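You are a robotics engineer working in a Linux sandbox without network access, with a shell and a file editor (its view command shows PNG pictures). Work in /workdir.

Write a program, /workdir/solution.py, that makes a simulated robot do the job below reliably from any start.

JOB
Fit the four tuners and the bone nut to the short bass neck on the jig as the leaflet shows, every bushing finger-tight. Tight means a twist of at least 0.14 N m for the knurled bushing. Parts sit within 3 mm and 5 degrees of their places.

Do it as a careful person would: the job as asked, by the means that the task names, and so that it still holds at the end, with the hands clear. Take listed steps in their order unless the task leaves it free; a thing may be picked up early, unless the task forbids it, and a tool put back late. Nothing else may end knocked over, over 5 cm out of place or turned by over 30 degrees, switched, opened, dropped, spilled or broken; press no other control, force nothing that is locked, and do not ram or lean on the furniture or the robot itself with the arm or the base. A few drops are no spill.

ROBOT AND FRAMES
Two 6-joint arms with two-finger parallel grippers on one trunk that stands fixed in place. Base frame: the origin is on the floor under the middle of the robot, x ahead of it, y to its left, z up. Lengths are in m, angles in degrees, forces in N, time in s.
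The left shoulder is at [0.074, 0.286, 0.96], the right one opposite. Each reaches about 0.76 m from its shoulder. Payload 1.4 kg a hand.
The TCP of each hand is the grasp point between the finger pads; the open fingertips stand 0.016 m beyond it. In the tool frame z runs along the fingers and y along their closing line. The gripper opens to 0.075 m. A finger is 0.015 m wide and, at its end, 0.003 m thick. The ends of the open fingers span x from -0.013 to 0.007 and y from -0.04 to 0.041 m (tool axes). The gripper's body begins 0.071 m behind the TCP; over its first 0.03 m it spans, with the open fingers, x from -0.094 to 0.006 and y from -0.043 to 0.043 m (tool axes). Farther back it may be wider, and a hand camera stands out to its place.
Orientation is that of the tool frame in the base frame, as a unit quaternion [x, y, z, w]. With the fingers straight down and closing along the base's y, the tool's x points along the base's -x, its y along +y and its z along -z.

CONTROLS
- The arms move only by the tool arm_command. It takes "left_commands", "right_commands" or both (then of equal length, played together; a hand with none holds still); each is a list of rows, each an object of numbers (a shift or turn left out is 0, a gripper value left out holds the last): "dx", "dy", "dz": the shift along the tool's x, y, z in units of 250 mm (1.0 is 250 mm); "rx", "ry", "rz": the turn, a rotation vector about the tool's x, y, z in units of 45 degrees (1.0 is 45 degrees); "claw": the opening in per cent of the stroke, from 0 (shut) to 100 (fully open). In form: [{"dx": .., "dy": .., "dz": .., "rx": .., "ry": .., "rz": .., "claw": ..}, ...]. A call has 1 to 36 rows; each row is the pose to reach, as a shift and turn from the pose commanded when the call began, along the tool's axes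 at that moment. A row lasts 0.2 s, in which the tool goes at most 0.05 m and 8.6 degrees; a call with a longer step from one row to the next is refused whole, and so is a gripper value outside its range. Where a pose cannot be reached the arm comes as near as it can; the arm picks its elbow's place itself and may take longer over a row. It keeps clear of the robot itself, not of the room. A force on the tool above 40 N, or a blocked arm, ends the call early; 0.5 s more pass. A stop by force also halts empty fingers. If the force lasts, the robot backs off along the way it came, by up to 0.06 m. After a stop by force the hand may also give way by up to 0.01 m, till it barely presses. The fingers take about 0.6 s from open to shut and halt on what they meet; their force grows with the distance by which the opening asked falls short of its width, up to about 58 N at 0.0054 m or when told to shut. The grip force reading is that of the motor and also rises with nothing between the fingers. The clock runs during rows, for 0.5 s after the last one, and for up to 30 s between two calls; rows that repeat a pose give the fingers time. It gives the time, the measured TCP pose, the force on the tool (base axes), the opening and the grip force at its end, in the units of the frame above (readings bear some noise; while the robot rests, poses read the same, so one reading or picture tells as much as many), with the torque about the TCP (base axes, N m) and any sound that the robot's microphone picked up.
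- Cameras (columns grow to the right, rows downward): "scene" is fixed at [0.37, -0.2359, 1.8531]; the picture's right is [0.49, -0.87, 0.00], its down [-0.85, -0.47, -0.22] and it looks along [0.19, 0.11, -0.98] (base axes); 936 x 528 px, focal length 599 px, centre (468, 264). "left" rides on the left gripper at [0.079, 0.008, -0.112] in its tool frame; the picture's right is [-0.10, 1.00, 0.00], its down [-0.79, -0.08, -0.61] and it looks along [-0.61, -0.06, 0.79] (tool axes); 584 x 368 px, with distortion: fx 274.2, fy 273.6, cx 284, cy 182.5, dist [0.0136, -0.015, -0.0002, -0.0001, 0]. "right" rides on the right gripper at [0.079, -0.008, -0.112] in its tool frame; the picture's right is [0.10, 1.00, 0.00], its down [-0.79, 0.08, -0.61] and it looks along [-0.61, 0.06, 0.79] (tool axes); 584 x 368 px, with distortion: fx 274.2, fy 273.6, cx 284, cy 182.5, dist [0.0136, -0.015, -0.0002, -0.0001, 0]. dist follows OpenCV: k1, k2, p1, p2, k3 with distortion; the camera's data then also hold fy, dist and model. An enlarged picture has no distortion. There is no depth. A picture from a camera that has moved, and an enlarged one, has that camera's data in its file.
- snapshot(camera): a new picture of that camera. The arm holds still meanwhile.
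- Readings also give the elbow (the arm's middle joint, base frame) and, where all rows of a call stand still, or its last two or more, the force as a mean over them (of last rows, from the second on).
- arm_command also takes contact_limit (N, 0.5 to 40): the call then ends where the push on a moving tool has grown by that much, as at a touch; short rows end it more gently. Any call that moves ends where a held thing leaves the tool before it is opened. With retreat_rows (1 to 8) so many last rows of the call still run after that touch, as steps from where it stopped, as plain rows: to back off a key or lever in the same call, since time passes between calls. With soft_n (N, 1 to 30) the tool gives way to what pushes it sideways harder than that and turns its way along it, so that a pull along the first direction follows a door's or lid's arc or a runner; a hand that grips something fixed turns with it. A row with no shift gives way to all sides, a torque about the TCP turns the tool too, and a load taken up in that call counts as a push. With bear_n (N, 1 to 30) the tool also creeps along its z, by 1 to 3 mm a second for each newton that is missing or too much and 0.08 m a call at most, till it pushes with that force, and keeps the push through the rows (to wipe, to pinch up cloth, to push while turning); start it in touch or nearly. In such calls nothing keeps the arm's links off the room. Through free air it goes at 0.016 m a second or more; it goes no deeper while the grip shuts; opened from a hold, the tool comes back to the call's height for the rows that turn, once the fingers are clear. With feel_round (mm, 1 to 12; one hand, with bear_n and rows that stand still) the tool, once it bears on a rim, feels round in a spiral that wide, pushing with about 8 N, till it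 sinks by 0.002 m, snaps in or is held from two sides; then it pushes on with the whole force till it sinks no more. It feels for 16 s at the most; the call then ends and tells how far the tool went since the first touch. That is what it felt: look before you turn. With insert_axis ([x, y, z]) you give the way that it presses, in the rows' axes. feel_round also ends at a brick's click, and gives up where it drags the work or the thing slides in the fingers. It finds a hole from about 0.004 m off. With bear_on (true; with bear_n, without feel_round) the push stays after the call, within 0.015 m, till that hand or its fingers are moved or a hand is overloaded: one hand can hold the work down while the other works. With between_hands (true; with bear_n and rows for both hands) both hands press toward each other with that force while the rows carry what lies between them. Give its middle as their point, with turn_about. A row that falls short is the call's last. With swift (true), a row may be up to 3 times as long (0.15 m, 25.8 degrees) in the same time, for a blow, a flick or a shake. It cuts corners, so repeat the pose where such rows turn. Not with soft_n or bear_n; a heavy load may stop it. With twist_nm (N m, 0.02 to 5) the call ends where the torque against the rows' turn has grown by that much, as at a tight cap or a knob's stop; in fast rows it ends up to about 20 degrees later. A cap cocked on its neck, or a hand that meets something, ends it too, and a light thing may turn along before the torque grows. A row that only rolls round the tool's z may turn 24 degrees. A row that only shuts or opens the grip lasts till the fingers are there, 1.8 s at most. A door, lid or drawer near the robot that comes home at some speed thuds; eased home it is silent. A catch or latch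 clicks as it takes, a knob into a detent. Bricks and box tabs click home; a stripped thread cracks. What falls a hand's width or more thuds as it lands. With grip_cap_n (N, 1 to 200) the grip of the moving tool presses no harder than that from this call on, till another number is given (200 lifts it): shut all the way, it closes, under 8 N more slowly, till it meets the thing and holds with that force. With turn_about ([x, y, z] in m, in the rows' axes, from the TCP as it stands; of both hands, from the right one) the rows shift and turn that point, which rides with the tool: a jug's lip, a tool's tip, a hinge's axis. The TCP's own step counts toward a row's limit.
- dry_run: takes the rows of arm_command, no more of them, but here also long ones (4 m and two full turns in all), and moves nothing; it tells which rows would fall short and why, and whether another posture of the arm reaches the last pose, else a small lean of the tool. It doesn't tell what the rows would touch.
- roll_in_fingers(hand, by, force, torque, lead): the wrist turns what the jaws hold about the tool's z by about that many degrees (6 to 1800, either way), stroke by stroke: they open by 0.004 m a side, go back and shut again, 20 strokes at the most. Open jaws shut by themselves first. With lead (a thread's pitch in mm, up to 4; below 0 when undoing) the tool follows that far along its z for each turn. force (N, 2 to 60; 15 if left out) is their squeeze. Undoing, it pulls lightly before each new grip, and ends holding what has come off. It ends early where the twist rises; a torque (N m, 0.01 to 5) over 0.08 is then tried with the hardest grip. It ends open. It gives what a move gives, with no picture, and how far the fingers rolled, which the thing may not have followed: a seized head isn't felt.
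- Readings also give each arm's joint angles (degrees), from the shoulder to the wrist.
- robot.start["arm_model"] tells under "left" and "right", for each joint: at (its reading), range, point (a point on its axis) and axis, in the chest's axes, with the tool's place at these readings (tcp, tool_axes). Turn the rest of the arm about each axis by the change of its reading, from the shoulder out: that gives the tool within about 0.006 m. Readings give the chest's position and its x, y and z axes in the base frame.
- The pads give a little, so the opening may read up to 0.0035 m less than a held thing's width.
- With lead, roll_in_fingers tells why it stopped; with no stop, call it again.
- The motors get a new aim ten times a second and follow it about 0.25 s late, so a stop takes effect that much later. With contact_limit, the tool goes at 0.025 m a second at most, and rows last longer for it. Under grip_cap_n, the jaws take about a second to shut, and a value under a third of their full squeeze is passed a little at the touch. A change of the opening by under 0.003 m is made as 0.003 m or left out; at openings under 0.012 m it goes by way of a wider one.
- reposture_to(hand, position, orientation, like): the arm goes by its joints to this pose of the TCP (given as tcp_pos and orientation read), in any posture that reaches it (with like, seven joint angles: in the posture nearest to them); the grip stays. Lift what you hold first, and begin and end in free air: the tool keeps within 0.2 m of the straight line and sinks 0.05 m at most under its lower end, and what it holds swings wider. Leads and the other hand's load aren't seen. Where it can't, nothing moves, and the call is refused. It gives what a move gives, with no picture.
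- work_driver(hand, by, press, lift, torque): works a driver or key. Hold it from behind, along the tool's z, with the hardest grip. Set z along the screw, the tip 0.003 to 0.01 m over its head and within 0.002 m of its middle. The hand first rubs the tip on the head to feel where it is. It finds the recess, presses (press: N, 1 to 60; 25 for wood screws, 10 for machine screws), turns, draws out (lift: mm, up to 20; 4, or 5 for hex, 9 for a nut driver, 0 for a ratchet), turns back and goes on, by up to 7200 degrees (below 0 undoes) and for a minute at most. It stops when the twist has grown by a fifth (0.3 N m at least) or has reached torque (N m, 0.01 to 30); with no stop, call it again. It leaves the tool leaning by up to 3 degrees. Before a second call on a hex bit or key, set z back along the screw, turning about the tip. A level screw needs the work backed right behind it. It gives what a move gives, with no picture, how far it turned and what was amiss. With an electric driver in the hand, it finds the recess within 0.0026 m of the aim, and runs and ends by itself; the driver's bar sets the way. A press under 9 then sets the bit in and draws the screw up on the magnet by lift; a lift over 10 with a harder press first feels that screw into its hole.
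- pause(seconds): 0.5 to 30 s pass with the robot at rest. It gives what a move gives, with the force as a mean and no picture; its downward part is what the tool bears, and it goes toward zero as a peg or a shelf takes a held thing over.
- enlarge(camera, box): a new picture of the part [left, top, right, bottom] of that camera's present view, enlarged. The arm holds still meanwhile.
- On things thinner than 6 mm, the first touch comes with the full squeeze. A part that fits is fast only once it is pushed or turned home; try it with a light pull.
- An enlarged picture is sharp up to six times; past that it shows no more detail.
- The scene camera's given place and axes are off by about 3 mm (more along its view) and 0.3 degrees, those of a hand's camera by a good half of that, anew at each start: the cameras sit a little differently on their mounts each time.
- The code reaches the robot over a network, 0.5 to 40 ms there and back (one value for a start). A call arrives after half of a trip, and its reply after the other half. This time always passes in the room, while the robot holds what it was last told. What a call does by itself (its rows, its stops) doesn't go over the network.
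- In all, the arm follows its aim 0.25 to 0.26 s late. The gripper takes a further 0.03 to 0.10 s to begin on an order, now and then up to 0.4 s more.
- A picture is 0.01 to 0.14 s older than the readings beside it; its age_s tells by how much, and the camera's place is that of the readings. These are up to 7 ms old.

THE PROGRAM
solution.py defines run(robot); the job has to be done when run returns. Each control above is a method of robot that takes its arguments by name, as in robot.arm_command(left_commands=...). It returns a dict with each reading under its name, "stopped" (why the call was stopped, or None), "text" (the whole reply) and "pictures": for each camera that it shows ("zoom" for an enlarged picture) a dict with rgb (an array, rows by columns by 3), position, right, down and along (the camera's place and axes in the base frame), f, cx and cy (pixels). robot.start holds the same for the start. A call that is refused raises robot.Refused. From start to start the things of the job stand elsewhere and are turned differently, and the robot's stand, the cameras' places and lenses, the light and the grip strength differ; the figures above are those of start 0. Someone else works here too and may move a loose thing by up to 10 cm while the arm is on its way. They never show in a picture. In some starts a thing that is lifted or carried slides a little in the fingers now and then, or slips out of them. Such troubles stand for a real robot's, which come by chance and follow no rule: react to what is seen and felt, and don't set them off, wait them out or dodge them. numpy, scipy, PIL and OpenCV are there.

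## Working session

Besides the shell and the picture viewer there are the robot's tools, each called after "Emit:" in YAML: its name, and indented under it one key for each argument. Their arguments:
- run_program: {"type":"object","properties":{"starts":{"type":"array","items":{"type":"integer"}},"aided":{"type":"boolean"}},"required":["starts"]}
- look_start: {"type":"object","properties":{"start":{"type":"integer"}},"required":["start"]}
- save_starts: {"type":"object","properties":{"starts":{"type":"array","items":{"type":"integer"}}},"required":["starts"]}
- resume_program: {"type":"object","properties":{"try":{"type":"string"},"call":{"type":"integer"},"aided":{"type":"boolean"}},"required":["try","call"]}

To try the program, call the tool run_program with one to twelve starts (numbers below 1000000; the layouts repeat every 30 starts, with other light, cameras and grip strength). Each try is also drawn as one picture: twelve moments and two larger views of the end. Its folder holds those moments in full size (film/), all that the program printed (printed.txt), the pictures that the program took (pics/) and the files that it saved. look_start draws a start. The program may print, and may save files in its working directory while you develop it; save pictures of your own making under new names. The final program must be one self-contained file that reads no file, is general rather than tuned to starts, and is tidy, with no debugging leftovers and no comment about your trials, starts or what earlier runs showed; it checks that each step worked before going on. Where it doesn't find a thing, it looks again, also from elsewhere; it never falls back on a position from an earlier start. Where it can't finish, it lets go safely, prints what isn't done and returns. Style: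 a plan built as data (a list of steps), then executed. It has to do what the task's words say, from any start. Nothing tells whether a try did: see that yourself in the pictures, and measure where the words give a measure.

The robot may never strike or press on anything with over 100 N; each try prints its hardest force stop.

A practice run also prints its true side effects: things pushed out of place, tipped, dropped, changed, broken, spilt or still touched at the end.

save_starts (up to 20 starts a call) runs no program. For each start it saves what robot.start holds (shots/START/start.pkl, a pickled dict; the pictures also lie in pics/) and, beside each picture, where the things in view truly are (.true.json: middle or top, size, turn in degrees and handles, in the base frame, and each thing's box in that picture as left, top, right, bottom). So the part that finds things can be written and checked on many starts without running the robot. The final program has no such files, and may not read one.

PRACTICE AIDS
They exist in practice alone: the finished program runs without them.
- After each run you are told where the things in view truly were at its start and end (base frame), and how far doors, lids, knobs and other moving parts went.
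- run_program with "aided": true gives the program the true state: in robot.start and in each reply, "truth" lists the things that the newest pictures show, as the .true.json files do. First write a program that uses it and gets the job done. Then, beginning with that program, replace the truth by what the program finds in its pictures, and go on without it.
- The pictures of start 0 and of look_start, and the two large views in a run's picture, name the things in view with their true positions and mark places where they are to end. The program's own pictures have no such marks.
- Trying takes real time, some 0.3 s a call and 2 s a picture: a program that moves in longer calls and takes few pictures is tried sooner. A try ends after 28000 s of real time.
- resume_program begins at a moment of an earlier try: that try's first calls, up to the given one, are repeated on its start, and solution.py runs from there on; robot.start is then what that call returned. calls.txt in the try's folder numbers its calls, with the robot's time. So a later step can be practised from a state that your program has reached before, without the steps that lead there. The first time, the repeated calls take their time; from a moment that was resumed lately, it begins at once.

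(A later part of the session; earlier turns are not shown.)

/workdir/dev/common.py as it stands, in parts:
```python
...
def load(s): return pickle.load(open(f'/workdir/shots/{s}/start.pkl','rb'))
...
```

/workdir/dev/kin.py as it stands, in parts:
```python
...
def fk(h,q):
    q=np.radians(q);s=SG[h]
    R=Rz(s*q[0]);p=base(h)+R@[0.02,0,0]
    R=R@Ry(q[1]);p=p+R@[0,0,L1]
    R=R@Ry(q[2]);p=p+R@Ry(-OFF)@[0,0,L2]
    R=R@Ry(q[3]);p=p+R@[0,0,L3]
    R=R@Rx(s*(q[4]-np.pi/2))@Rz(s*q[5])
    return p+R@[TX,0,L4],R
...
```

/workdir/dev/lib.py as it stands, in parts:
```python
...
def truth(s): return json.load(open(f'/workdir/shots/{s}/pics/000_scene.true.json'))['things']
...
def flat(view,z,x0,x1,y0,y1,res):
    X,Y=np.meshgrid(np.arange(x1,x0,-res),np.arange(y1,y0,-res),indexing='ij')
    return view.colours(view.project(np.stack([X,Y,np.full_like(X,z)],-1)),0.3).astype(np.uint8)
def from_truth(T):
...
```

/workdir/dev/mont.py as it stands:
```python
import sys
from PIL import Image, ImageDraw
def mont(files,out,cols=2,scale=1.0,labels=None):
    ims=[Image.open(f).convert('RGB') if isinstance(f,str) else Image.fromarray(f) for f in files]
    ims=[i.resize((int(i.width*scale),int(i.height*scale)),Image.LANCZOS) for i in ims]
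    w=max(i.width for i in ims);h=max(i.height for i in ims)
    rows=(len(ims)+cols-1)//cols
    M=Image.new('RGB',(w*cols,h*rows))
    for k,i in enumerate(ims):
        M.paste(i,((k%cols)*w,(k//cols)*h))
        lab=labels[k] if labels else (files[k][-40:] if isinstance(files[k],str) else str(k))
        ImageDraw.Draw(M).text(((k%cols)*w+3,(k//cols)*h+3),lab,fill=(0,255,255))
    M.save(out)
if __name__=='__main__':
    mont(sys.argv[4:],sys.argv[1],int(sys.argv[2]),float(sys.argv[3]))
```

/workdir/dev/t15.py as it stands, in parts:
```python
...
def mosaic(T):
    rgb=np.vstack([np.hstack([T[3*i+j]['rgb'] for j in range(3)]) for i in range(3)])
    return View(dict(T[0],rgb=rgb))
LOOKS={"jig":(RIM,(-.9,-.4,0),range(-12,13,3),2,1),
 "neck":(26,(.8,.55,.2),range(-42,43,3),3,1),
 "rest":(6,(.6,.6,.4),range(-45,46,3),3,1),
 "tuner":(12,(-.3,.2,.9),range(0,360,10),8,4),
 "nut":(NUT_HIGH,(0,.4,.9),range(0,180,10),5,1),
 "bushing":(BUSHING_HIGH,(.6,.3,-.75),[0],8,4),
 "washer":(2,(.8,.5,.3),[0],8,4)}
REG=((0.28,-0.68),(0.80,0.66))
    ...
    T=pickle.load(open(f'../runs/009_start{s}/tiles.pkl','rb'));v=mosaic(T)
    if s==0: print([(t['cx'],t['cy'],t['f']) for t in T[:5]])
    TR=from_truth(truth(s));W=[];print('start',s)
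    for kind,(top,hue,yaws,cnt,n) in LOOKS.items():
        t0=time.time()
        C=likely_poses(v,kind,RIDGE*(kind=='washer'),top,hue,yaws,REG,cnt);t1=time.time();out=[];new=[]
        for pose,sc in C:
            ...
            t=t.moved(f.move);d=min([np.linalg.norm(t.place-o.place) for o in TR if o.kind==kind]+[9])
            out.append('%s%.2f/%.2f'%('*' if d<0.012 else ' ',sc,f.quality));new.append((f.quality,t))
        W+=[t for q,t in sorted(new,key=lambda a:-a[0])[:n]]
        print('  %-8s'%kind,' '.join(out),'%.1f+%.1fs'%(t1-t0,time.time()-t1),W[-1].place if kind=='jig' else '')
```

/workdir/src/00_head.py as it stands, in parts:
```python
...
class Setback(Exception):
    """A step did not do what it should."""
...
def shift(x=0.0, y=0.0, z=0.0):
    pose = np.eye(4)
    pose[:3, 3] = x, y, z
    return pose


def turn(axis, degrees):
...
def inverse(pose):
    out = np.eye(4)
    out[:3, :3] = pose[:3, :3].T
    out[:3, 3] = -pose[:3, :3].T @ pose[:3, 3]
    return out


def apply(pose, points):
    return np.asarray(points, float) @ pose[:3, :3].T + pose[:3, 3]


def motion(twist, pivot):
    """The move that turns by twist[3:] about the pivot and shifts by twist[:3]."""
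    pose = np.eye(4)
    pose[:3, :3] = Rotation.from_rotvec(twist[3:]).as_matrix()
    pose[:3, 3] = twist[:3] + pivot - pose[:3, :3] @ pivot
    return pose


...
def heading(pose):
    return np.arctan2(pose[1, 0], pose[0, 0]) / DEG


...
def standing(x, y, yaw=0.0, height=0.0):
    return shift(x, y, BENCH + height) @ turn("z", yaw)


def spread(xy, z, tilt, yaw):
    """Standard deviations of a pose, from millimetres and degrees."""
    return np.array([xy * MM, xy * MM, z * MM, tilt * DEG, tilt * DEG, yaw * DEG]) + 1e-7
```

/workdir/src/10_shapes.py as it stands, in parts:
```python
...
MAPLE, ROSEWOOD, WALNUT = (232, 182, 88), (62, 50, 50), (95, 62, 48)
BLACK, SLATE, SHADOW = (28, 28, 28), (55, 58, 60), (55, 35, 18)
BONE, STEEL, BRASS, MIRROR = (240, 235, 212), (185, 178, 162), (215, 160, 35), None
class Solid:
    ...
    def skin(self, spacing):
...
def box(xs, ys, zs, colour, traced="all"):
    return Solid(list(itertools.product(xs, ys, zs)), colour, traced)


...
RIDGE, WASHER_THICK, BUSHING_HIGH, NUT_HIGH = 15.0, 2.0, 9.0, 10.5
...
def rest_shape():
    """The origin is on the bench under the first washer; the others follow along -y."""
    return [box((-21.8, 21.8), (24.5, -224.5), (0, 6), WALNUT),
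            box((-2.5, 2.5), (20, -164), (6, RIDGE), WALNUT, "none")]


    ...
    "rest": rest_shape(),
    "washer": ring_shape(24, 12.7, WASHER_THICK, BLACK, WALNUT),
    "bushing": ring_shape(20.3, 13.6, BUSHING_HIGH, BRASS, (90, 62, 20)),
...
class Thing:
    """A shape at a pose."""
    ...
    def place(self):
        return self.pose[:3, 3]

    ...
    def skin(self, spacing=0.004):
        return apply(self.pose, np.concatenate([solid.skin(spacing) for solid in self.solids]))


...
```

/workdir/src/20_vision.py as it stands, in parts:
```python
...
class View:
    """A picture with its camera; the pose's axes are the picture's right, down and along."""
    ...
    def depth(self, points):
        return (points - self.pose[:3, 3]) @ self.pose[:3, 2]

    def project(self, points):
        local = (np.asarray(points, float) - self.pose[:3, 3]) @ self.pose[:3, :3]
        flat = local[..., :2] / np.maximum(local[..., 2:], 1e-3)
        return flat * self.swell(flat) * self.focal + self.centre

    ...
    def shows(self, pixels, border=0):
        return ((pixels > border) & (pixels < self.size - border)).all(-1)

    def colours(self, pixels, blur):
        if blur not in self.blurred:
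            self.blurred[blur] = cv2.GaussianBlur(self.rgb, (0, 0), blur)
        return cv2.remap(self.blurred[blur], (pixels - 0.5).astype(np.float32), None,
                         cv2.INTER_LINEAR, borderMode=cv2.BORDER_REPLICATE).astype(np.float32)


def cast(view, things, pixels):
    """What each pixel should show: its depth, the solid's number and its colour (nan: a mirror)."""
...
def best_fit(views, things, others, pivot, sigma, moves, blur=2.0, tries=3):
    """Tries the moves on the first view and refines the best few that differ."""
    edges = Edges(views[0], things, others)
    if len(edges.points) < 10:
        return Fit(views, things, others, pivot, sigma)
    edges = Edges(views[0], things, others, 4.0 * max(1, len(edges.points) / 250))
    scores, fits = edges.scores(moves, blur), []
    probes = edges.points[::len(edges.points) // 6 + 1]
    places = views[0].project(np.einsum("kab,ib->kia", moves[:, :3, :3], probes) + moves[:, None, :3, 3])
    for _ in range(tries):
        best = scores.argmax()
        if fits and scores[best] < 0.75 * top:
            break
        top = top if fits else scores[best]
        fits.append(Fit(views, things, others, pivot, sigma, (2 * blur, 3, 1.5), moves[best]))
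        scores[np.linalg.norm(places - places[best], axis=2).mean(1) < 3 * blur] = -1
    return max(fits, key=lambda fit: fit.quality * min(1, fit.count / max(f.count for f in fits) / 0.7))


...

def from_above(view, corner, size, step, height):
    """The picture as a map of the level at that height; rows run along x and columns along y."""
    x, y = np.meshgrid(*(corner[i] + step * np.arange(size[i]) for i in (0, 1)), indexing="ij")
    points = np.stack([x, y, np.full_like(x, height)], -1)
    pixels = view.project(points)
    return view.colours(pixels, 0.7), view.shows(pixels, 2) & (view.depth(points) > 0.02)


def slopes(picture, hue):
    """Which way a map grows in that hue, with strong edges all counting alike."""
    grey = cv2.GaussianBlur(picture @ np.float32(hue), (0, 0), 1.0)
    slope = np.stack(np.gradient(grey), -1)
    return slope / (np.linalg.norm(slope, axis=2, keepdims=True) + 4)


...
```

View /tmp/m1.png

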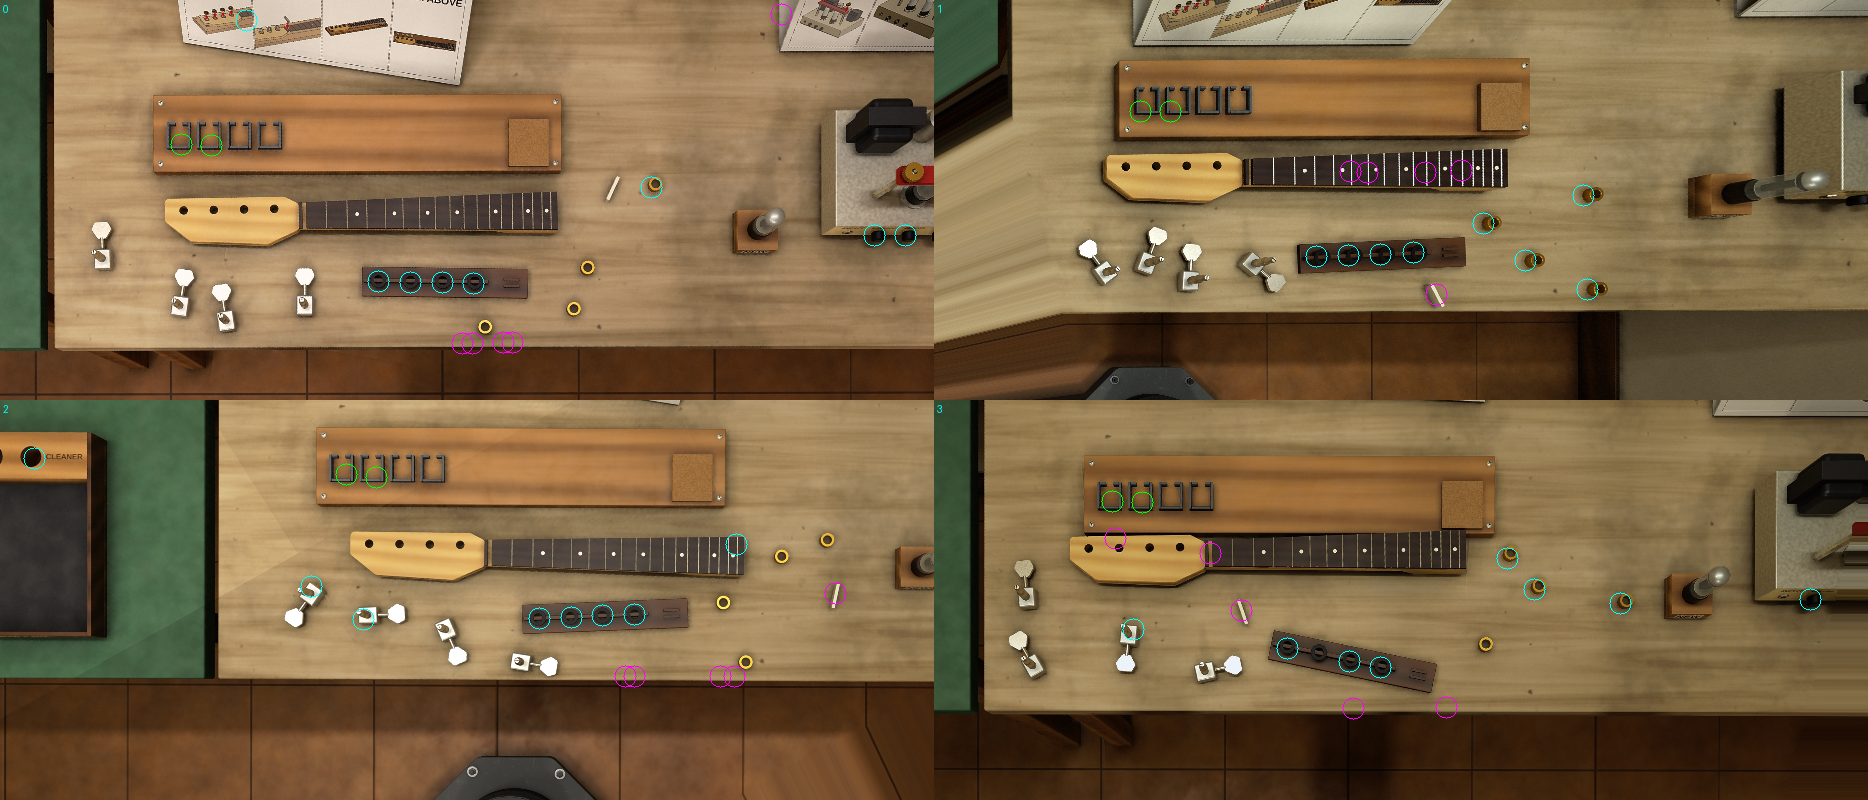

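```bash
cd /workdir && python - <<'E'
p='src/20_vision.py';s=open(p).read()
s=s[:s.index('def from_above')]
s=s.replace("    return max(fits, key=lambda fit: fit.quality * min(1, fit.count / max(f.count for f in fits) / 0.7))",
"    most = max(fit.count for fit in fits) + 1\n    return max(fits, key=lambda fit: fit.quality * min(1, fit.count / most / 0.7))")
s+='''def slopes(picture, hue, low, high):
    """Which way a map grows in that hue between two levels, with strong edges counting alike."""
    grey = np.clip((picture @ np.float32(hue) - low) / (high - low), 0.1, 0.9).astype(np.float32)
    slope = np.stack(np.gradient(cv2.GaussianBlur(grey, (0, 0), 1.2)), -1)
    return slope / (np.linalg.norm(slope, axis=2, keepdims=True) + 0.15)


def likely_poses(view, model, top, hue, yaws, region, step=0.0015):
    """Where and how turned a thing, lying as the model does, best matches the picture."""
    corners = apply(model.pose, np.concatenate([solid.corners for solid in model.solids]))
    radius = int(min(np.linalg.norm(corners[:, :2], axis=1).max(), 0.2) / step) + 4
    size = (np.subtract(region[1], region[0]) / step).astype(int) + 1
    x, y = np.meshgrid(*(region[0][i] + step * np.arange(-radius, size[i] + radius) for i in (0, 1)),
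                       indexing="ij")
    level = np.stack([x, y, np.full_like(x, BENCH + top * MM)], -1)
    shown = view.shows(view.project(level), 2) & (view.depth(level) > 0.02)
    eye = View({"rgb": np.zeros((2 * radius + 1,) * 2 + (3,)), "f": 5 / step, "cx": radius, "cy": radius,
                "position": (0, 0, level[0, 0, 2] + 5), "right": (0, 1, 0), "down": (1, 0, 0),
                "along": (0, 0, -1)})
    drawn = cast(eye, [model, Thing("bench", standing(0, 0))], np.indices(eye.size).T.reshape(-1, 2))[2]
    drawn = np.where(np.isnan(drawn), STEEL, drawn).reshape(eye.rgb.shape).astype(np.float32)
    low, high = np.dot(WOOD, hue), (drawn @ hue).max()
    field = slopes(view.colours(view.project(level), 0.7) * view.gain(), hue, low, high) * shown[..., None]
    best, best_yaw = np.full(size, -1.0), np.zeros(size)
    for yaw in yaws:
        spin = cv2.getRotationMatrix2D((radius, radius), float(yaw), 1)
        pattern = slopes(cv2.warpAffine(drawn, spin, drawn.shape[:2], borderValue=WOOD), hue, low, high)
        score = cv2.matchTemplate(field, pattern, cv2.TM_CCORR) / (pattern ** 2).sum()
        best_yaw[score > best], best = yaw, np.maximum(score, best)
    peaks = np.argwhere((best >= cv2.dilate(best, np.ones((9, 9)))) & (best > 0.25))
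    return [(shift(*(region[0] + step * peak)) @ turn("z", best_yaw[tuple(peak)]) @ model.pose,
             best[tuple(peak)]) for peak in peaks[np.argsort(-best[tuple(peaks.T)])]]
'''
s=s.replace('''    def colours(self, pixels, blur):''','''    def gain(self):
        """The factors that bring the bench top, which most of the work area shows, to its own colour."""
        level = np.stack(np.meshgrid(np.linspace(0.4, 0.8, 40), np.linspace(-0.5, 0.4, 80), BENCH), -1)
        pixels = self.project(level.reshape(-1, 3))
        seen = self.colours(pixels[None], 2.0)[0, self.shows(pixels)]
        return np.float32(WOOD) / np.median(seen, axis=0).clip(20) if len(seen) else 1.0

    def colours(self, pixels, blur):''')
open(p,'w').write(s)
p='dev/t15.py';s=open(p).read()
s=s.replace('(-.9,-.4,0)','(-1,0,0)').replace('"neck":(26,(.8,.55,.2)','"neck":(24,(.8,.55,-.3)').replace('(.6,.6,.4),range(-45','(-.6,-.6,-.4),range(-45').replace('"washer":(2,(.8,.5,.3)','"washer":(17,(-.8,-.5,-.3)').replace('"jig":(RIM','"jig":(22')
s=s.replace("C=likely_poses(v,kind,RIDGE*(kind=='washer'),top,hue,yaws,REG,cnt)","""C=likely_poses(v,Thing(kind,standing(0,0,0,RIDGE*MM*(kind=='washer'))),top,hue,yaws,REG)
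        if W:
            tree=cKDTree(np.concatenate([w.skin() for w in W if not(kind=='washer' and w.kind=='rest')])[:,:2]);C=[c for c in C if tree.query(c[0][:2,3])[0]>0.005]
        C=C[:cnt]""")
s=s.replace("    if s==0: print([(t['cx'],t['cy'],t['f']) for t in T[:5]])\n","")
open(p,'w').write(s)
E
cd dev && (python t15.py 0 1 2 > /tmp/o1 & python t15.py 3 4 14 > /tmp/o2; wait; cat /tmp/o1 /tmp/o2 | cut -c1-120)
```

```text
start 0
  jig       0.78/0.85  0.58/0.66 0.6+0.3s [0.71 0.16 0.74]
  neck     *0.86/0.96  0.47/0.28  0.45/0.28 1.4+0.7s 
  rest     *0.72/0.83  0.56/0.07  0.54/0.11 1.4+0.2s 
  tuner    *1.04/0.71 *0.98/0.74 *0.96/0.75 *0.86/0.73  0.77/0.28  0.68/0.36  0.68/0.33  0.67/0.28 1.0+0.5s 
  nut      *0.96/0.75  0.41/0.32  0.39/0.22  0.39/0.59  0.39/0.60 0.5+0.2s 
  bushing  *0.98/0.98 *0.95/0.95 *0.95/0.97 *0.93/0.98  0.26/0.14 0.1+0.2s 
  washer    0.63/0.29 *0.50/0.74 *0.50/0.74 *0.49/0.73 *0.48/0.72  0.41/0.14  0.41/0.13  0.41/0.13 0.1+0.5s 
start 1
  jig       0.70/0.79  0.53/0.60 0.6+0.4s [0.66 0.41 0.74]
  neck     *0.85/0.95  0.47/0.30  0.44/0.29 1.2+0.7s 
  rest     *0.80/0.96  0.73/0.83  0.56/0.72 1.2+0.3s 
  tuner    *1.03/0.78 *1.02/0.75 *1.01/0.74 *0.91/0.74  0.74/0.24  0.73/0.36  0.73/0.26  0.63/0.35 1.0+0.5s 
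  nut      *1.00/0.79  0.60/0.55  0.60/0.59  0.59/0.40  0.59/0.58 0.5+0.3s 
  bushing  *0.93/0.97 *0.93/0.97 *0.85/0.95 *0.67/0.96 0.1+0.1s 
  washer   *0.47/0.47  0.46/0.47 *0.45/0.49 *0.45/0.58  0.44/0.23 *0.44/0.53  0.43/0.19  0.43/0.45 0.1+0.5s 
start 2
  jig       0.72/0.81  0.54/0.61 0.6+0.3s [0.66 0.36 0.74]
  neck     *0.87/0.93  0.47/0.29  0.44/0.27 1.1+0.7s 
  rest     *0.77/0.79  0.71/0.69  0.56/0.15 1.2+0.2s 
  tuner    *1.02/0.70 *1.01/0.74 *0.99/0.72 *0.91/0.74  0.74/0.25  0.72/0.23  0.70/0.20  0.63/0.23 0.9+0.7s 
  nut      *0.87/0.64  0.57/0.42  0.55/0.35  0.55/0.59  0.55/0.59 0.5+0.2s 
  bushing  *0.89/0.98 *0.83/0.98 *0.82/0.98 *0.75/0.99 0.1+0.1s 
  washer   *0.50/0.75 *0.48/0.75 *0.48/0.70  0.47/0.48 *0.47/0.75  0.43/0.27  0.42/0.20  0.41/0.21 0.1+0.4s 
start 3
  jig       0.75/0.83  0.56/0.65 0.6+0.3s [0.61 0.41 0.74]
  neck     *0.86/0.97  0.47/0.31  0.42/0.30 1.4+0.6s 
  rest     *0.78/0.95  0.56/0.10  0.49/0.64 1.4+0.2s 
  tuner    *1.03/0.79 *1.02/0.78 *0.97/0.82 *0.93/0.81  0.71/0.28  0.69/0.32  0.67/0.26  0.66/0.33 1.0+0.5s 
  nut      *0.93/0.82  0.66/0.42  0.65/0.57  0.64/0.57  0.64/0.57 0.5+0.2s 
  bushing  *0.98/0.99 *0.97/0.98 *0.95/0.96 *0.88/0.99 0.1+0.1s 
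  washer    0.49/0.45  0.49/0.36 *0.48/0.69  0.47/0.22  0.46/0.50 *0.46/0.40 *0.46/0.68 *0.45/0.48 0.1+0.4s 
start 4
  jig       0.78/0.67  0.59/0.54 0.6+0.3s [0.67 0.41 0.74]
  neck     *0.86/0.69  0.47/0.29  0.45/0.30 1.2+0.6s 
  rest     *0.74/0.94  0.72/0.83  0.46/0.28 1.2+0.2s 
  tuner    *1.01/0.72 *0.91/0.74 *0.88/0.76 *0.76/0.78  0.72/0.31  0.66/0.24  0.64/0.34  0.58/0.27 1.0+0.6s 
  nut      *1.01/0.84  0.51/0.30  0.42/0.28  0.41/0.20  0.38/0.30 0.5+0.2s 
  bushing  *0.99/0.98 *0.86/0.98 *0.83/0.98 *0.66/0.98 0.1+0.1s 
  washer   *0.46/0.43 *0.44/0.36 *0.44/0.41 *0.44/0.41  0.43/0.28  0.39/0.16  0.39/0.24  0.39/0.18 0.1+0.4s 
start 14
  jig       0.83/0.74  0.62/0.54 0.6+0.4s [0.66 0.37 0.74]
  neck     *0.85/0.90  0.47/0.30  0.43/0.25 1.1+0.6s 
  rest     *0.92/0.89  0.84/0.69  0.59/0.56 1.3+0.2s 
  tuner    *0.91/0.75 *0.88/0.78 *0.87/0.66 *0.86/0.69  0.70/0.24  0.63/0.27  0.62/0.26  0.62/0.25 1.0+0.6s 
  nut      *1.03/0.72  0.66/0.23  0.66/0.58  0.65/0.50  0.65/0.51 0.5+0.2s 
  bushing  *0.37/0.85 *0.31/0.85 0.1+0.1s 
  washer    0.74/0.59  0.73/0.56  0.72/0.53  0.68/0.57  0.61/0.93  0.59/0.65  0.49/0.39  0.47/0.39 0.1+0.4s 
```

```bash
cd /workdir/dev && cat > t16.py <<'E'
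from t15 import *
ims=[]
for s in (4,1,3,14):
    v=mosaic(pickle.load(open(f'../runs/009_start{s}/tiles.pkl','rb')))
    c=[t for t in from_truth(truth(s)) if t.kind=='rest'][0].place
    im=flat(v,0.757,c[0]-0.045,c[0]+0.035,c[1]-0.24,c[1]+0.04,0.00035)
    ims.append((255*(im/255.)**0.6).astype(np.uint8))
mont(ims,'/tmp/m1.png',2)
E
python t16.py
```

```text
(no output)
```

View /tmp/m1.png

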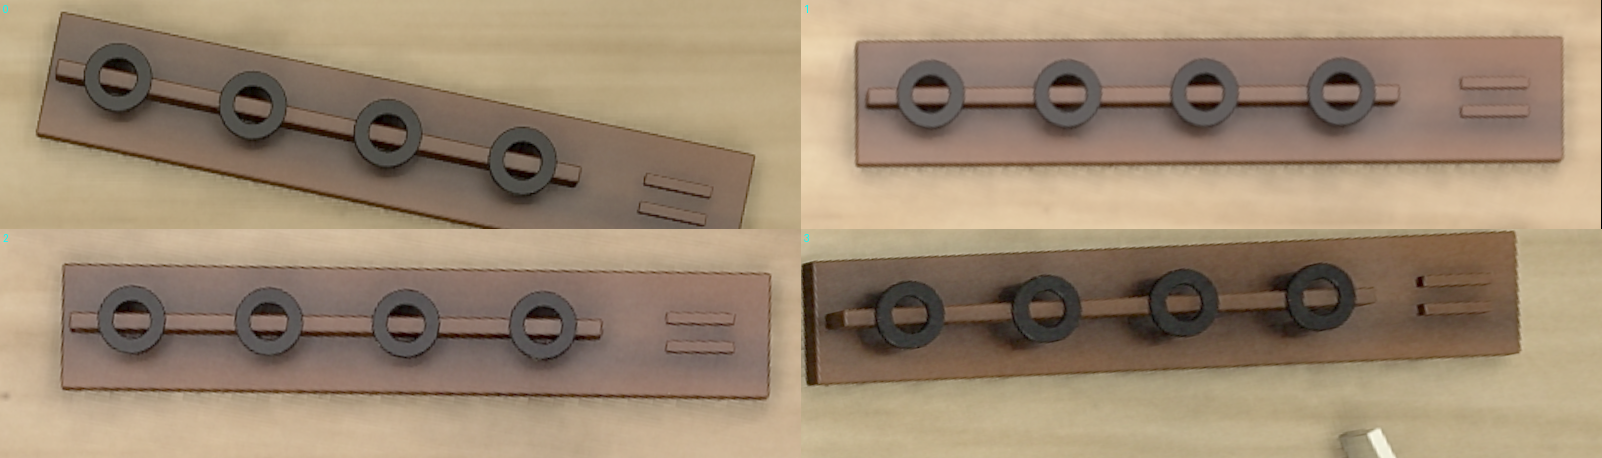

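```bash
cd /workdir && python - <<'E'
p='src/10_shapes.py';s=open(p).read()
s=s.replace("BLACK, SLATE, SHADOW = (28, 28, 28),","BLACK, GRAPHITE, SLATE, SHADOW = (28, 28, 28), (44, 46, 48),")
s=s.replace("WASHER_THICK, BLACK, WALNUT)","WASHER_THICK, GRAPHITE, WALNUT)")
s=s.replace('''(6, RIDGE), WALNUT, "none")]''','''(6, RIDGE), WALNUT, "none"),
            box((-7, 7), (-186, -210), (6, 11), WALNUT, "none")]''')
open(p,'w').write(s)
p='dev/t15.py';s=open(p).read()
s=s.replace('(.6,.3,-.75)','(.35,0,-1)').replace('(-.8,-.5,-.3)','(-1,0,1)')
s=s.replace("out.append('%s%.2f/%.2f'%('*' if d<0.012 else ' ',sc,f.quality))","out.append((d<0.012,sc,f.quality))")
s=s[:s.index("        print('  %-8s'")]+"""        o=np.array(out);tr=o[o[:,0]>0] if kind!='jig' else o[:1];fa=o[o[:,0]==0] if kind!='jig' else o[1:]
        print(kind[:3],len(tr),*('%d'%(100*x) for x in tr[:,1:].min(0,initial=9)),'v',*('%d'%(100*x) for x in (fa[(fa[:,1]*fa[:,2]).argmax(),1:] if len(fa) else ())),end=' | ')
"""
s=s.replace("print('start',s)","print('\\n',s,end=': ')")
open(p,'w').write(s)
E
cd dev && (python t15.py 0 1 2 5 6 7 > /tmp/o1 & python t15.py 3 4 14 8 10 11 > /tmp/o2; wait; cat /tmp/o1 /tmp/o2)
```

```text
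 0: jig 1 78 84 v 58 65 | nec 1 86 96 v 47 27 | res 1 71 83 v 54 10 | tun 4 86 71 v 68 35 | nut 1 95 75 v 38 59 | bus 4 45 94 v 38 16 | was 4 49 69 v 55 26 | 
 1: jig 1 70 79 v 52 59 | nec 1 84 95 v 47 30 | res 1 79 96 v 72 82 | tun 4 91 73 v 73 35 | nut 1 100 78 v 59 58 | bus 4 64 95 v 39 20 | was 4 54 45 v 39 40 | 
 2: jig 1 71 80 v 54 60 | nec 1 87 93 v 47 29 | res 1 77 79 v 71 69 | tun 4 90 69 v 73 25 | nut 1 86 63 v 55 59 | bus 4 73 97 v 38 25 | was 4 54 68 v 38 36 | 
 5: jig 1 75 75 v 56 61 | nec 1 85 81 v 46 29 | res 1 72 91 v 52 8 | tun 4 84 65 v 69 30 | nut 1 97 80 v 57 37 | bus 4 44 95 v 37 24 | was 4 55 79 v 41 33 | 
 6: jig 1 75 81 v 56 60 | nec 1 87 95 v 47 29 | res 1 79 94 v 73 78 | tun 4 93 65 v 69 28 | nut 1 98 71 v 57 34 | bus 4 89 96 v 38 21 | was 4 51 64 v 36 31 | 
 7: jig 1 78 79 v 59 63 | nec 0 900 900 v 84 84 | res 1 71 90 v 51 66 | tun 1 97 77 v 89 77 | nut 1 100 73 v 65 35 | bus 4 38 88 v 38 36 | was 4 49 63 v 36 40 | 
 3: jig 1 74 83 v 56 64 | nec 1 85 96 v 47 31 | res 1 77 94 v 49 63 | tun 4 92 78 v 69 31 | nut 1 92 82 v 64 56 | bus 4 49 96 v 55 31 | was 4 53 41 v 39 27 | 
 4: jig 1 78 67 v 58 53 | nec 1 86 68 v 46 29 | res 1 73 94 v 71 83 | tun 4 75 71 v 71 31 | nut 1 101 83 v 51 30 | bus 4 90 97 v 39 24 | was 4 52 34 v 37 37 | 
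 14: jig 1 82 73 v 61 54 | nec 1 84 89 v 46 29 | res 1 92 88 v 84 68 | tun 4 85 66 v 63 27 | nut 1 102 71 v 65 57 | bus 4 69 74 v 37 23 | was 4 59 59 v 32 28 | 
 8: jig 1 81 81 v 61 61 | nec 1 86 93 v 46 28 | res 1 76 94 v 71 81 | tun 4 86 70 v 62 36 | nut 1 101 79 v 43 33 | bus 3 59 95 v 36 18 | was 5 30 30 v 39 28 | 
 10: jig 1 77 80 v 58 63 | nec 1 79 76 v 44 31 | res 1 66 89 v 55 74 | tun 4 86 75 v 70 30 | nut 1 88 70 v 46 39 | bus 3 36 83 v 46 47 | was 4 53 75 v 39 31 | 
 11: jig 1 78 77 v 58 61 | nec 1 87 87 v 47 29 | res 1 76 92 v 55 68 | tun 4 83 71 v 67 39 | nut 1 98 87 v 60 40 | bus 4 44 94 v 37 22 | was 4 53 59 v 36 31 | 
```

```bash
cd /workdir && cat > src/30_arm.py <<'E'
# ---------------------------------------------------------------- the arms (joints in degrees)

UPPER_ARM, FOREARM, CRANK, WRIST, HAND, TCP_OFFSET = 0.264, 0.2522, 13.76, 0.0739, 0.1664, 0.044
LIMITS = np.array([[-148, -88, CRANK + 6, -88, 2, -118], [173, 118, 175, 88, 178, 118]])
FOLDED = np.array([-80.0, -20, 115, 70, 90, 0])
STIFFNESS = np.array([80.0, 80, 80, 10, 10, 10]) * DEG
BACKLASH = np.array([0.11, 0.06, 0.01, 0.02, 0.09, 0.05])
SCATTER = np.array([0.12, 0.22, 0.4, 0.25, 0.15, 0.14])
LEAST_STEP = np.array([0.15, 0.25, 0.35, 0.2, 0.15, 0.15])
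JOINT_SETS = [np.flatnonzero(chosen) for chosen in itertools.product((0, 1), repeat=6)][1:]
STROKE = 0.075

# What the filter learns: joint offsets, the shoulder's pose, two link lengths, the give of three
# joints under gravity, and a rest that holds only near the present posture.
ERROR_START = np.r_[np.zeros(14), 0.07, 0.0, 0.2, np.zeros(6)]
ERROR_SPREAD = np.r_[1.2, 0.8, 0.8, 1.2, 2.5, 2.5, spread(7, 2, 0.5, 0.1), 1.5 * MM, 1.5 * MM,
                     0.04, 0.1, 0.2, spread(0.8, 0.8, 0.17, 0.17)]
LOCAL = slice(17, 23)


def shoulder(side):
    return np.array([0.06, -0.3 * side, 0.96])


def chain(side, q, longer=(0.0, 0.0)):
    """The tool's pose, and each joint's axis with a point on it; side is 1 for the right arm."""
    swing = shift(*shoulder(side)) @ turn("z", side * q[0])
    pitches = np.array([q[1], q[1] + q[2] - CRANK, q[1] + q[2] + q[3]]) * DEG
    lengths = np.array([UPPER_ARM + longer[0], FOREARM + longer[1], WRIST])
    local = np.zeros((6, 3))
    local[2:5, 0], local[2:5, 2] = (lengths * np.sin(pitches)).cumsum(), (lengths * np.cos(pitches)).cumsum()
    local[1:, 0] += 0.02
    local[5] = local[4]
    wrist = swing @ shift(*local[4]) @ turn("y", pitches[2] / DEG) @ turn("x", side * (q[4] - 90))
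    axes = np.array([(0, 0, side), *[swing[:3, 1]] * 3, side * wrist[:3, 0], side * wrist[:3, 2]])
    return wrist @ turn("z", side * q[5]) @ shift(TCP_OFFSET, 0, HAND), axes, apply(swing, local)


def joints_for(side, pose):
    """The joint angles for a pose of the tool; the elbow comes out straight where it is too far."""
    wrist = apply(pose, (-TCP_OFFSET, 0, -HAND)) - shoulder(side)
    swing = np.arctan2(wrist[1], wrist[0]) / DEG
    local = turn("z", -swing) @ pose
    across, pitch = np.arcsin(np.clip(-local[1, 2], -1, 1)), np.arctan2(local[0, 2], local[2, 2]) % (2 * np.pi)
    roll = heading(turn("x", -across / DEG) @ turn("y", -pitch / DEG) @ local)
    out, up = np.hypot(*wrist[:2]) - 0.02 - WRIST * np.sin(pitch), wrist[2] - WRIST * np.cos(pitch)
    bend = np.arccos(np.clip((out ** 2 + up ** 2 - UPPER_ARM ** 2 - FOREARM ** 2)
                             / (2 * UPPER_ARM * FOREARM), -1, 1))
    lift = np.arctan2(out, up) - np.arctan2(FOREARM * np.sin(bend), UPPER_ARM + FOREARM * np.cos(bend))
    return np.array([side * swing, lift / DEG, bend / DEG + CRANK, (pitch - lift - bend) / DEG - CRANK,
                     side * across / DEG + 90, side * roll])


def jacobian(side, q, point):
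    """The shift of a point in the base frame, and the turn, for one degree of each joint."""
    _, axes, points = chain(side, q)
    return np.vstack([np.cross(axes, point - points).T, axes.T]) * DEG


def gravity(side, q, load=(0.0, (0, 0, 0))):
    """The torques on the joints from the arm's own weight, and from a load (kg, place in tool axes)."""
    tool, axes, points = chain(side, q)
    places = np.vstack([points[2:5], apply(tool, [(-0.041, 0, -0.11), load[1]])])
    lever = places[:, None] - points
    torques = 9.81 * (axes[:, 1] * lever[..., 0] - axes[:, 0] * lever[..., 1])
    carried = np.arange(6) <= np.array([[1], [2], [3], [5]])
    return np.array([1.1, 0.68, 0.22, 1.0]) @ (torques[:4] * carried), load[0] * torques[4]


def room(q):
    """How many degrees the joints keep from their limits."""
    return min((q - LIMITS[0]).min(), (LIMITS[1] - q).min())


class Arm:
    """One arm: where it truly is, and moves that allow for its friction.

    q holds the joints' readings and aim what they were last told.  pose() gives the hand's place
    among the things, as learned from pictures.
    """

    def __init__(self, robot, name):
        self.robot, self.name, self.side = robot, name, 1 if name == "right" else -1
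        self.errors, self.doubt = ERROR_START.copy(), np.diag(ERROR_SPREAD ** 2)
        self.q = self.aim = self.mount = self.held = self.grip = None
        self.play, self.bias, self.bias_doubt = np.zeros(6), np.zeros(6), np.full(6, 0.01)
        self.load = (0.0, (0, 0, 0))
        self.read(robot.start)
        self.last_seen_at = self.q

    def read(self, reply):
        q = np.delete(reply[self.name + "_joint angles"], 2)
        tool = chain(self.side, q)[0]
        slope = jacobian(self.side, q, tool[:3, 3])[:3]
        q = q + slope.T @ np.linalg.solve(slope @ slope.T + 1.2e-5 * np.eye(3),
                                          reply[self.name + "_tcp_pos"] - tool[:3, 3])
        if self.q is not None:
            step = q - self.q
            self.play = np.clip(self.play - step * (np.abs(step) > 0.07), -BACKLASH, BACKLASH)
        self.q, self.width = q, reply[self.name + "_grip_width"]
        if self.held:
            self.held.pose = self.pose() @ self.grip

    # ---- where the hand is

    def pose(self, q=None, errors=None):
        q, errors = self.q if q is None else q, self.errors if errors is None else errors
        bent = q + errors[:6] + self.play
        bent[1:4] += errors[14:17] * sum(gravity(self.side, q, self.load))[1:4]
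        tool = motion(errors[6:12], shoulder(self.side)) @ chain(self.side, bent, errors[12:14])[0]
        return motion(errors[LOCAL], tool[:3, 3]) @ tool

    def solve(self, pose, rounds=3):
        """The readings at which the hand is at that pose."""
        q = joints_for(self.side, pose)
        for _ in range(rounds):
            q = joints_for(self.side, chain(self.side, q)[0] @ inverse(self.pose(q)) @ pose)
        return q

    def eye(self):
        """The camera's pose, how it depends on the errors, and its covariance."""
        fade = np.ones(len(self.errors))
        fade[LOCAL] = np.exp(-np.sqrt(np.sum((self.q - self.last_seen_at) ** 2) + 9) / 50)
        self.last_seen_at = self.q
        self.errors = ERROR_START + fade * (self.errors - ERROR_START)
        self.doubt = self.doubt * np.outer(fade, fade) + np.diag((1 - fade ** 2) * ERROR_SPREAD ** 2)
        eye = self.pose() @ self.mount
        slope = np.stack([gap(self.pose(errors=self.errors + 0.01 * step) @ self.mount, eye) / (0.01 * step.sum())
                          for step in np.diag(ERROR_SPREAD)], 1)
        return eye, slope, slope @ self.doubt @ slope.T

    def learn(self, slope, miss, information):
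        """Takes in how far the camera was found from where it was thought to be."""
        noise = slope @ self.doubt @ slope.T + np.diag(spread(0.25, 0.25, 0.05, 0.05) ** 2)
        gain = self.doubt @ slope.T @ information @ np.linalg.inv(noise @ information + np.eye(6))
        self.errors = self.errors + gain @ miss
        self.doubt = self.doubt - gain @ slope @ self.doubt
        if self.held:
            self.held.pose = self.pose() @ self.grip

    # ---- moves

    def aim_for(self, q, way):
        """What to tell the joints so that they come to rest at q, each going the given way or not at all."""
        own, load = gravity(self.side, q, self.load)
        torque = np.abs(own + load)
        ahead = np.array([0.22, 0.25, 0.6, 0.42, 0.6, 0.5]) + np.array([0, 0.085, 0, 0.42, 0.4, 0]) * torque
        behind = np.array([0.22, 0.0, 0.82, 0.35, 0.6, 0.5]) + np.array([0, 0.148, 0, 0.62, 0.4, 0]) * torque
        return q + self.bias - load / STIFFNESS + (ahead - behind) / 2 + way * (ahead + behind) / 2

    def send(self, aims, width=None, hold=2, pace=1.0, **options):
        """Goes through the aims, in as many rows as the limits of a row ask for."""
        poses, last = [chain(self.side, self.aim)[0]], self.aim
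        for aim in aims:
            aim = np.clip(aim, *LIMITS)
            for count in itertools.count(1):
                steps = [chain(self.side, q)[0] for q in np.linspace(last, aim, count + 1)]
                gaps = np.array([gap(b, a) for a, b in zip(steps, steps[1:])]).reshape(-1, 2, 3)
                if (np.linalg.norm(gaps, axis=2) < pace * np.array([0.049, 8.4 * DEG])).all():
                    break
            poses, last = poses + steps[1:], aim
        poses += poses[-1:] * hold
        self.aim = last
        for first in range(0, len(poses) - 1, 36):
            rows = []
            for pose in poses[first + 1:first + 37]:
                twist = gap(inverse(poses[first]) @ pose, np.eye(4)) / np.repeat([0.25, 45 * DEG], 3)
                rows.append(dict(zip(("dx", "dy", "dz", "rx", "ry", "rz"), twist.tolist())))
                if width is not None:
                    rows[-1]["claw"] = float(np.clip(100 * width / STROKE, 0, 100))
            reply = self.robot.arm_command(**{self.name + "_commands": rows}, **options)
            self.read(reply)
            if reply["stopped"]:
                self.aim = None
                raise Setback(f"the {self.name} arm was stopped: {reply['stopped']}")

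    def reposture(self, q):
        """Goes to a posture by the robot's own means, after which its aim is known again."""
        tool = chain(self.side, q)[0]
        self.read(self.robot.reposture_to(
            hand=self.name, position=tool[:3, 3].tolist(), like=np.insert(q, 2, 0).tolist(),
            orientation=Rotation.from_matrix(tool[:3, :3]).as_quat().tolist()))
        self.aim = np.array(q, float)

    def aims_along(self, path):
        aims = []
        for start, end in zip([self.q] + list(path), path):
            way = np.sign(end - start) * (np.abs(end - start) > LEAST_STEP / 2)
            if np.abs(end - start).max() > 6:
                aims.append(self.aim_for(start + (end - start) * 3 / np.abs(end - start).max(), way))
            aims.append(self.aim_for(end, way))
        return aims

    def follow(self, path, **options):
        """Goes through the postures of a path."""
        self.send(self.aims_along(path), **options)

    def step(self, change):
        """Turns some joints a little and leaves the others stuck."""
        way = np.sign(change)
        goal = self.q + (self.play + change + way * BACKLASH) * np.abs(way)
        aim = self.aim_for(goal, way)
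        further = way * (self.aim - aim) + 0.18
        self.send([aim + way * further.clip(0)])
        gain = np.abs(way) * self.bias_doubt / (self.bias_doubt + SCATTER ** 2)
        self.bias += gain * (goal + way * further.clip(0) - self.q).clip(-2, 2)
        self.bias_doubt = (1 - gain) * self.bias_doubt + 0.02 * SCATTER ** 2

    def miss(self, target, point=(0, 0, 0)):
        return gap(target @ shift(*point), self.pose() @ shift(*point))

    def settle(self, target, tolerance, point=(0, 0, 0), tries=8):
        """Trims the hand's pose, by the joints that land most exactly, till a point of it is in place."""
        for _ in range(tries):
            miss = self.miss(target, point) / tolerance
            if np.abs(miss).max() < 1:
                return True
            slope = jacobian(self.side, self.q, apply(chain(self.side, self.q)[0], point)) / tolerance[:, None]
            options = []
            for joints in JOINT_SETS:
                some, change = slope[:, joints], np.zeros(6)
                change[joints] = np.linalg.solve(some.T @ some + 0.02 * np.eye(len(joints)), some.T @ miss)
                change[joints] = np.copysign(np.abs(change).clip(LEAST_STEP, 6), change)[joints]
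                rest = np.abs(miss - slope @ change)
                options.append((4 * np.sum((rest - 0.5).clip(0) ** 2) + 0.3 * rest @ rest
                                + 0.15 * np.sum((some * SCATTER[joints]) ** 2), change))
            self.step(min(options, key=lambda option: option[0])[1])
        return np.abs(self.miss(target, point) / tolerance).max() < 1

    def dip(self, depth):
        """The change of the joints that lowers the hand by the shoulder alone."""
        change = np.zeros(6)
        change[1] = -depth / jacobian(self.side, self.q, chain(self.side, self.q)[0][:3, 3])[2, 1]
        return change

    def fingers(self, width, hold=3, **options):
        self.send([self.aim], width, hold, **options)
E
cat > dev/t17.py <<'E'
from lib import *
import kin,t11
rng=np.random.default_rng(0)
for h,side in(('left',-1),('right',1)):
    q=np.array([20,30,80,20,70,30.])+rng.normal(size=6)*10
    T=chain(side,q)[0];P,R=kin.fk(h,q);print(np.abs(T[:3,3]-P).max(),np.abs(T[:3,:3]-R).max(),joints_for(side,T)-q,gravity(side,q)[0],t11.torques(h,q))
# reading consistency
E=[]
for s in (9,14,3):
    for tag,h,qc,r in pickle.load(open(f'../runs/007_start{s}/log.pkl','rb'))[1]:
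        q=np.delete(r[h+'_joint angles'],2);side=1 if h=='right' else -1;T=chain(side,q)[0]
        sw=turn('z',side*q[0])[:3,:3];E.append(np.r_[sw.T@(r[h+'_tcp_pos']-T[:3,3])*1000,side])
E=np.array(E);print(E[E[:,3]>0].mean(0),E[E[:,3]<0].mean(0),E.std(0))
class R: start=pickle.load(open('../shots/0/start.pkl','rb'))
a=Arm(R,'left');t=time.time()
for i in range(100): a.solve(shift(.6,.3,.8)@turn('y',130))
print((time.time()-t)*10,'ms')
E
cd dev && python t17.py
```

```text
2.220446049250313e-16 1.6653345369377348e-16 [ 0.  0. -0.  0.  0.  0.] [ 0.    9.27  5.55  0.94  0.18 -0.02] [ 0.    9.27  5.55  0.94  0.18 -0.02]
2.220446049250313e-16 1.1102230246251565e-16 [-0.  0. -0.  0.  0.  0.] [ 0.   10.77  5.83  1.18  0.13 -0.02] [ 0.   10.77  5.83  1.18  0.13 -0.02]
[ 0.03 -0.03 -0.04  1.  ] [ 0.02 -0.02 -0.04 -1.  ] [0.22 0.28 0.31 0.96]
0.6840419769287109 ms
```

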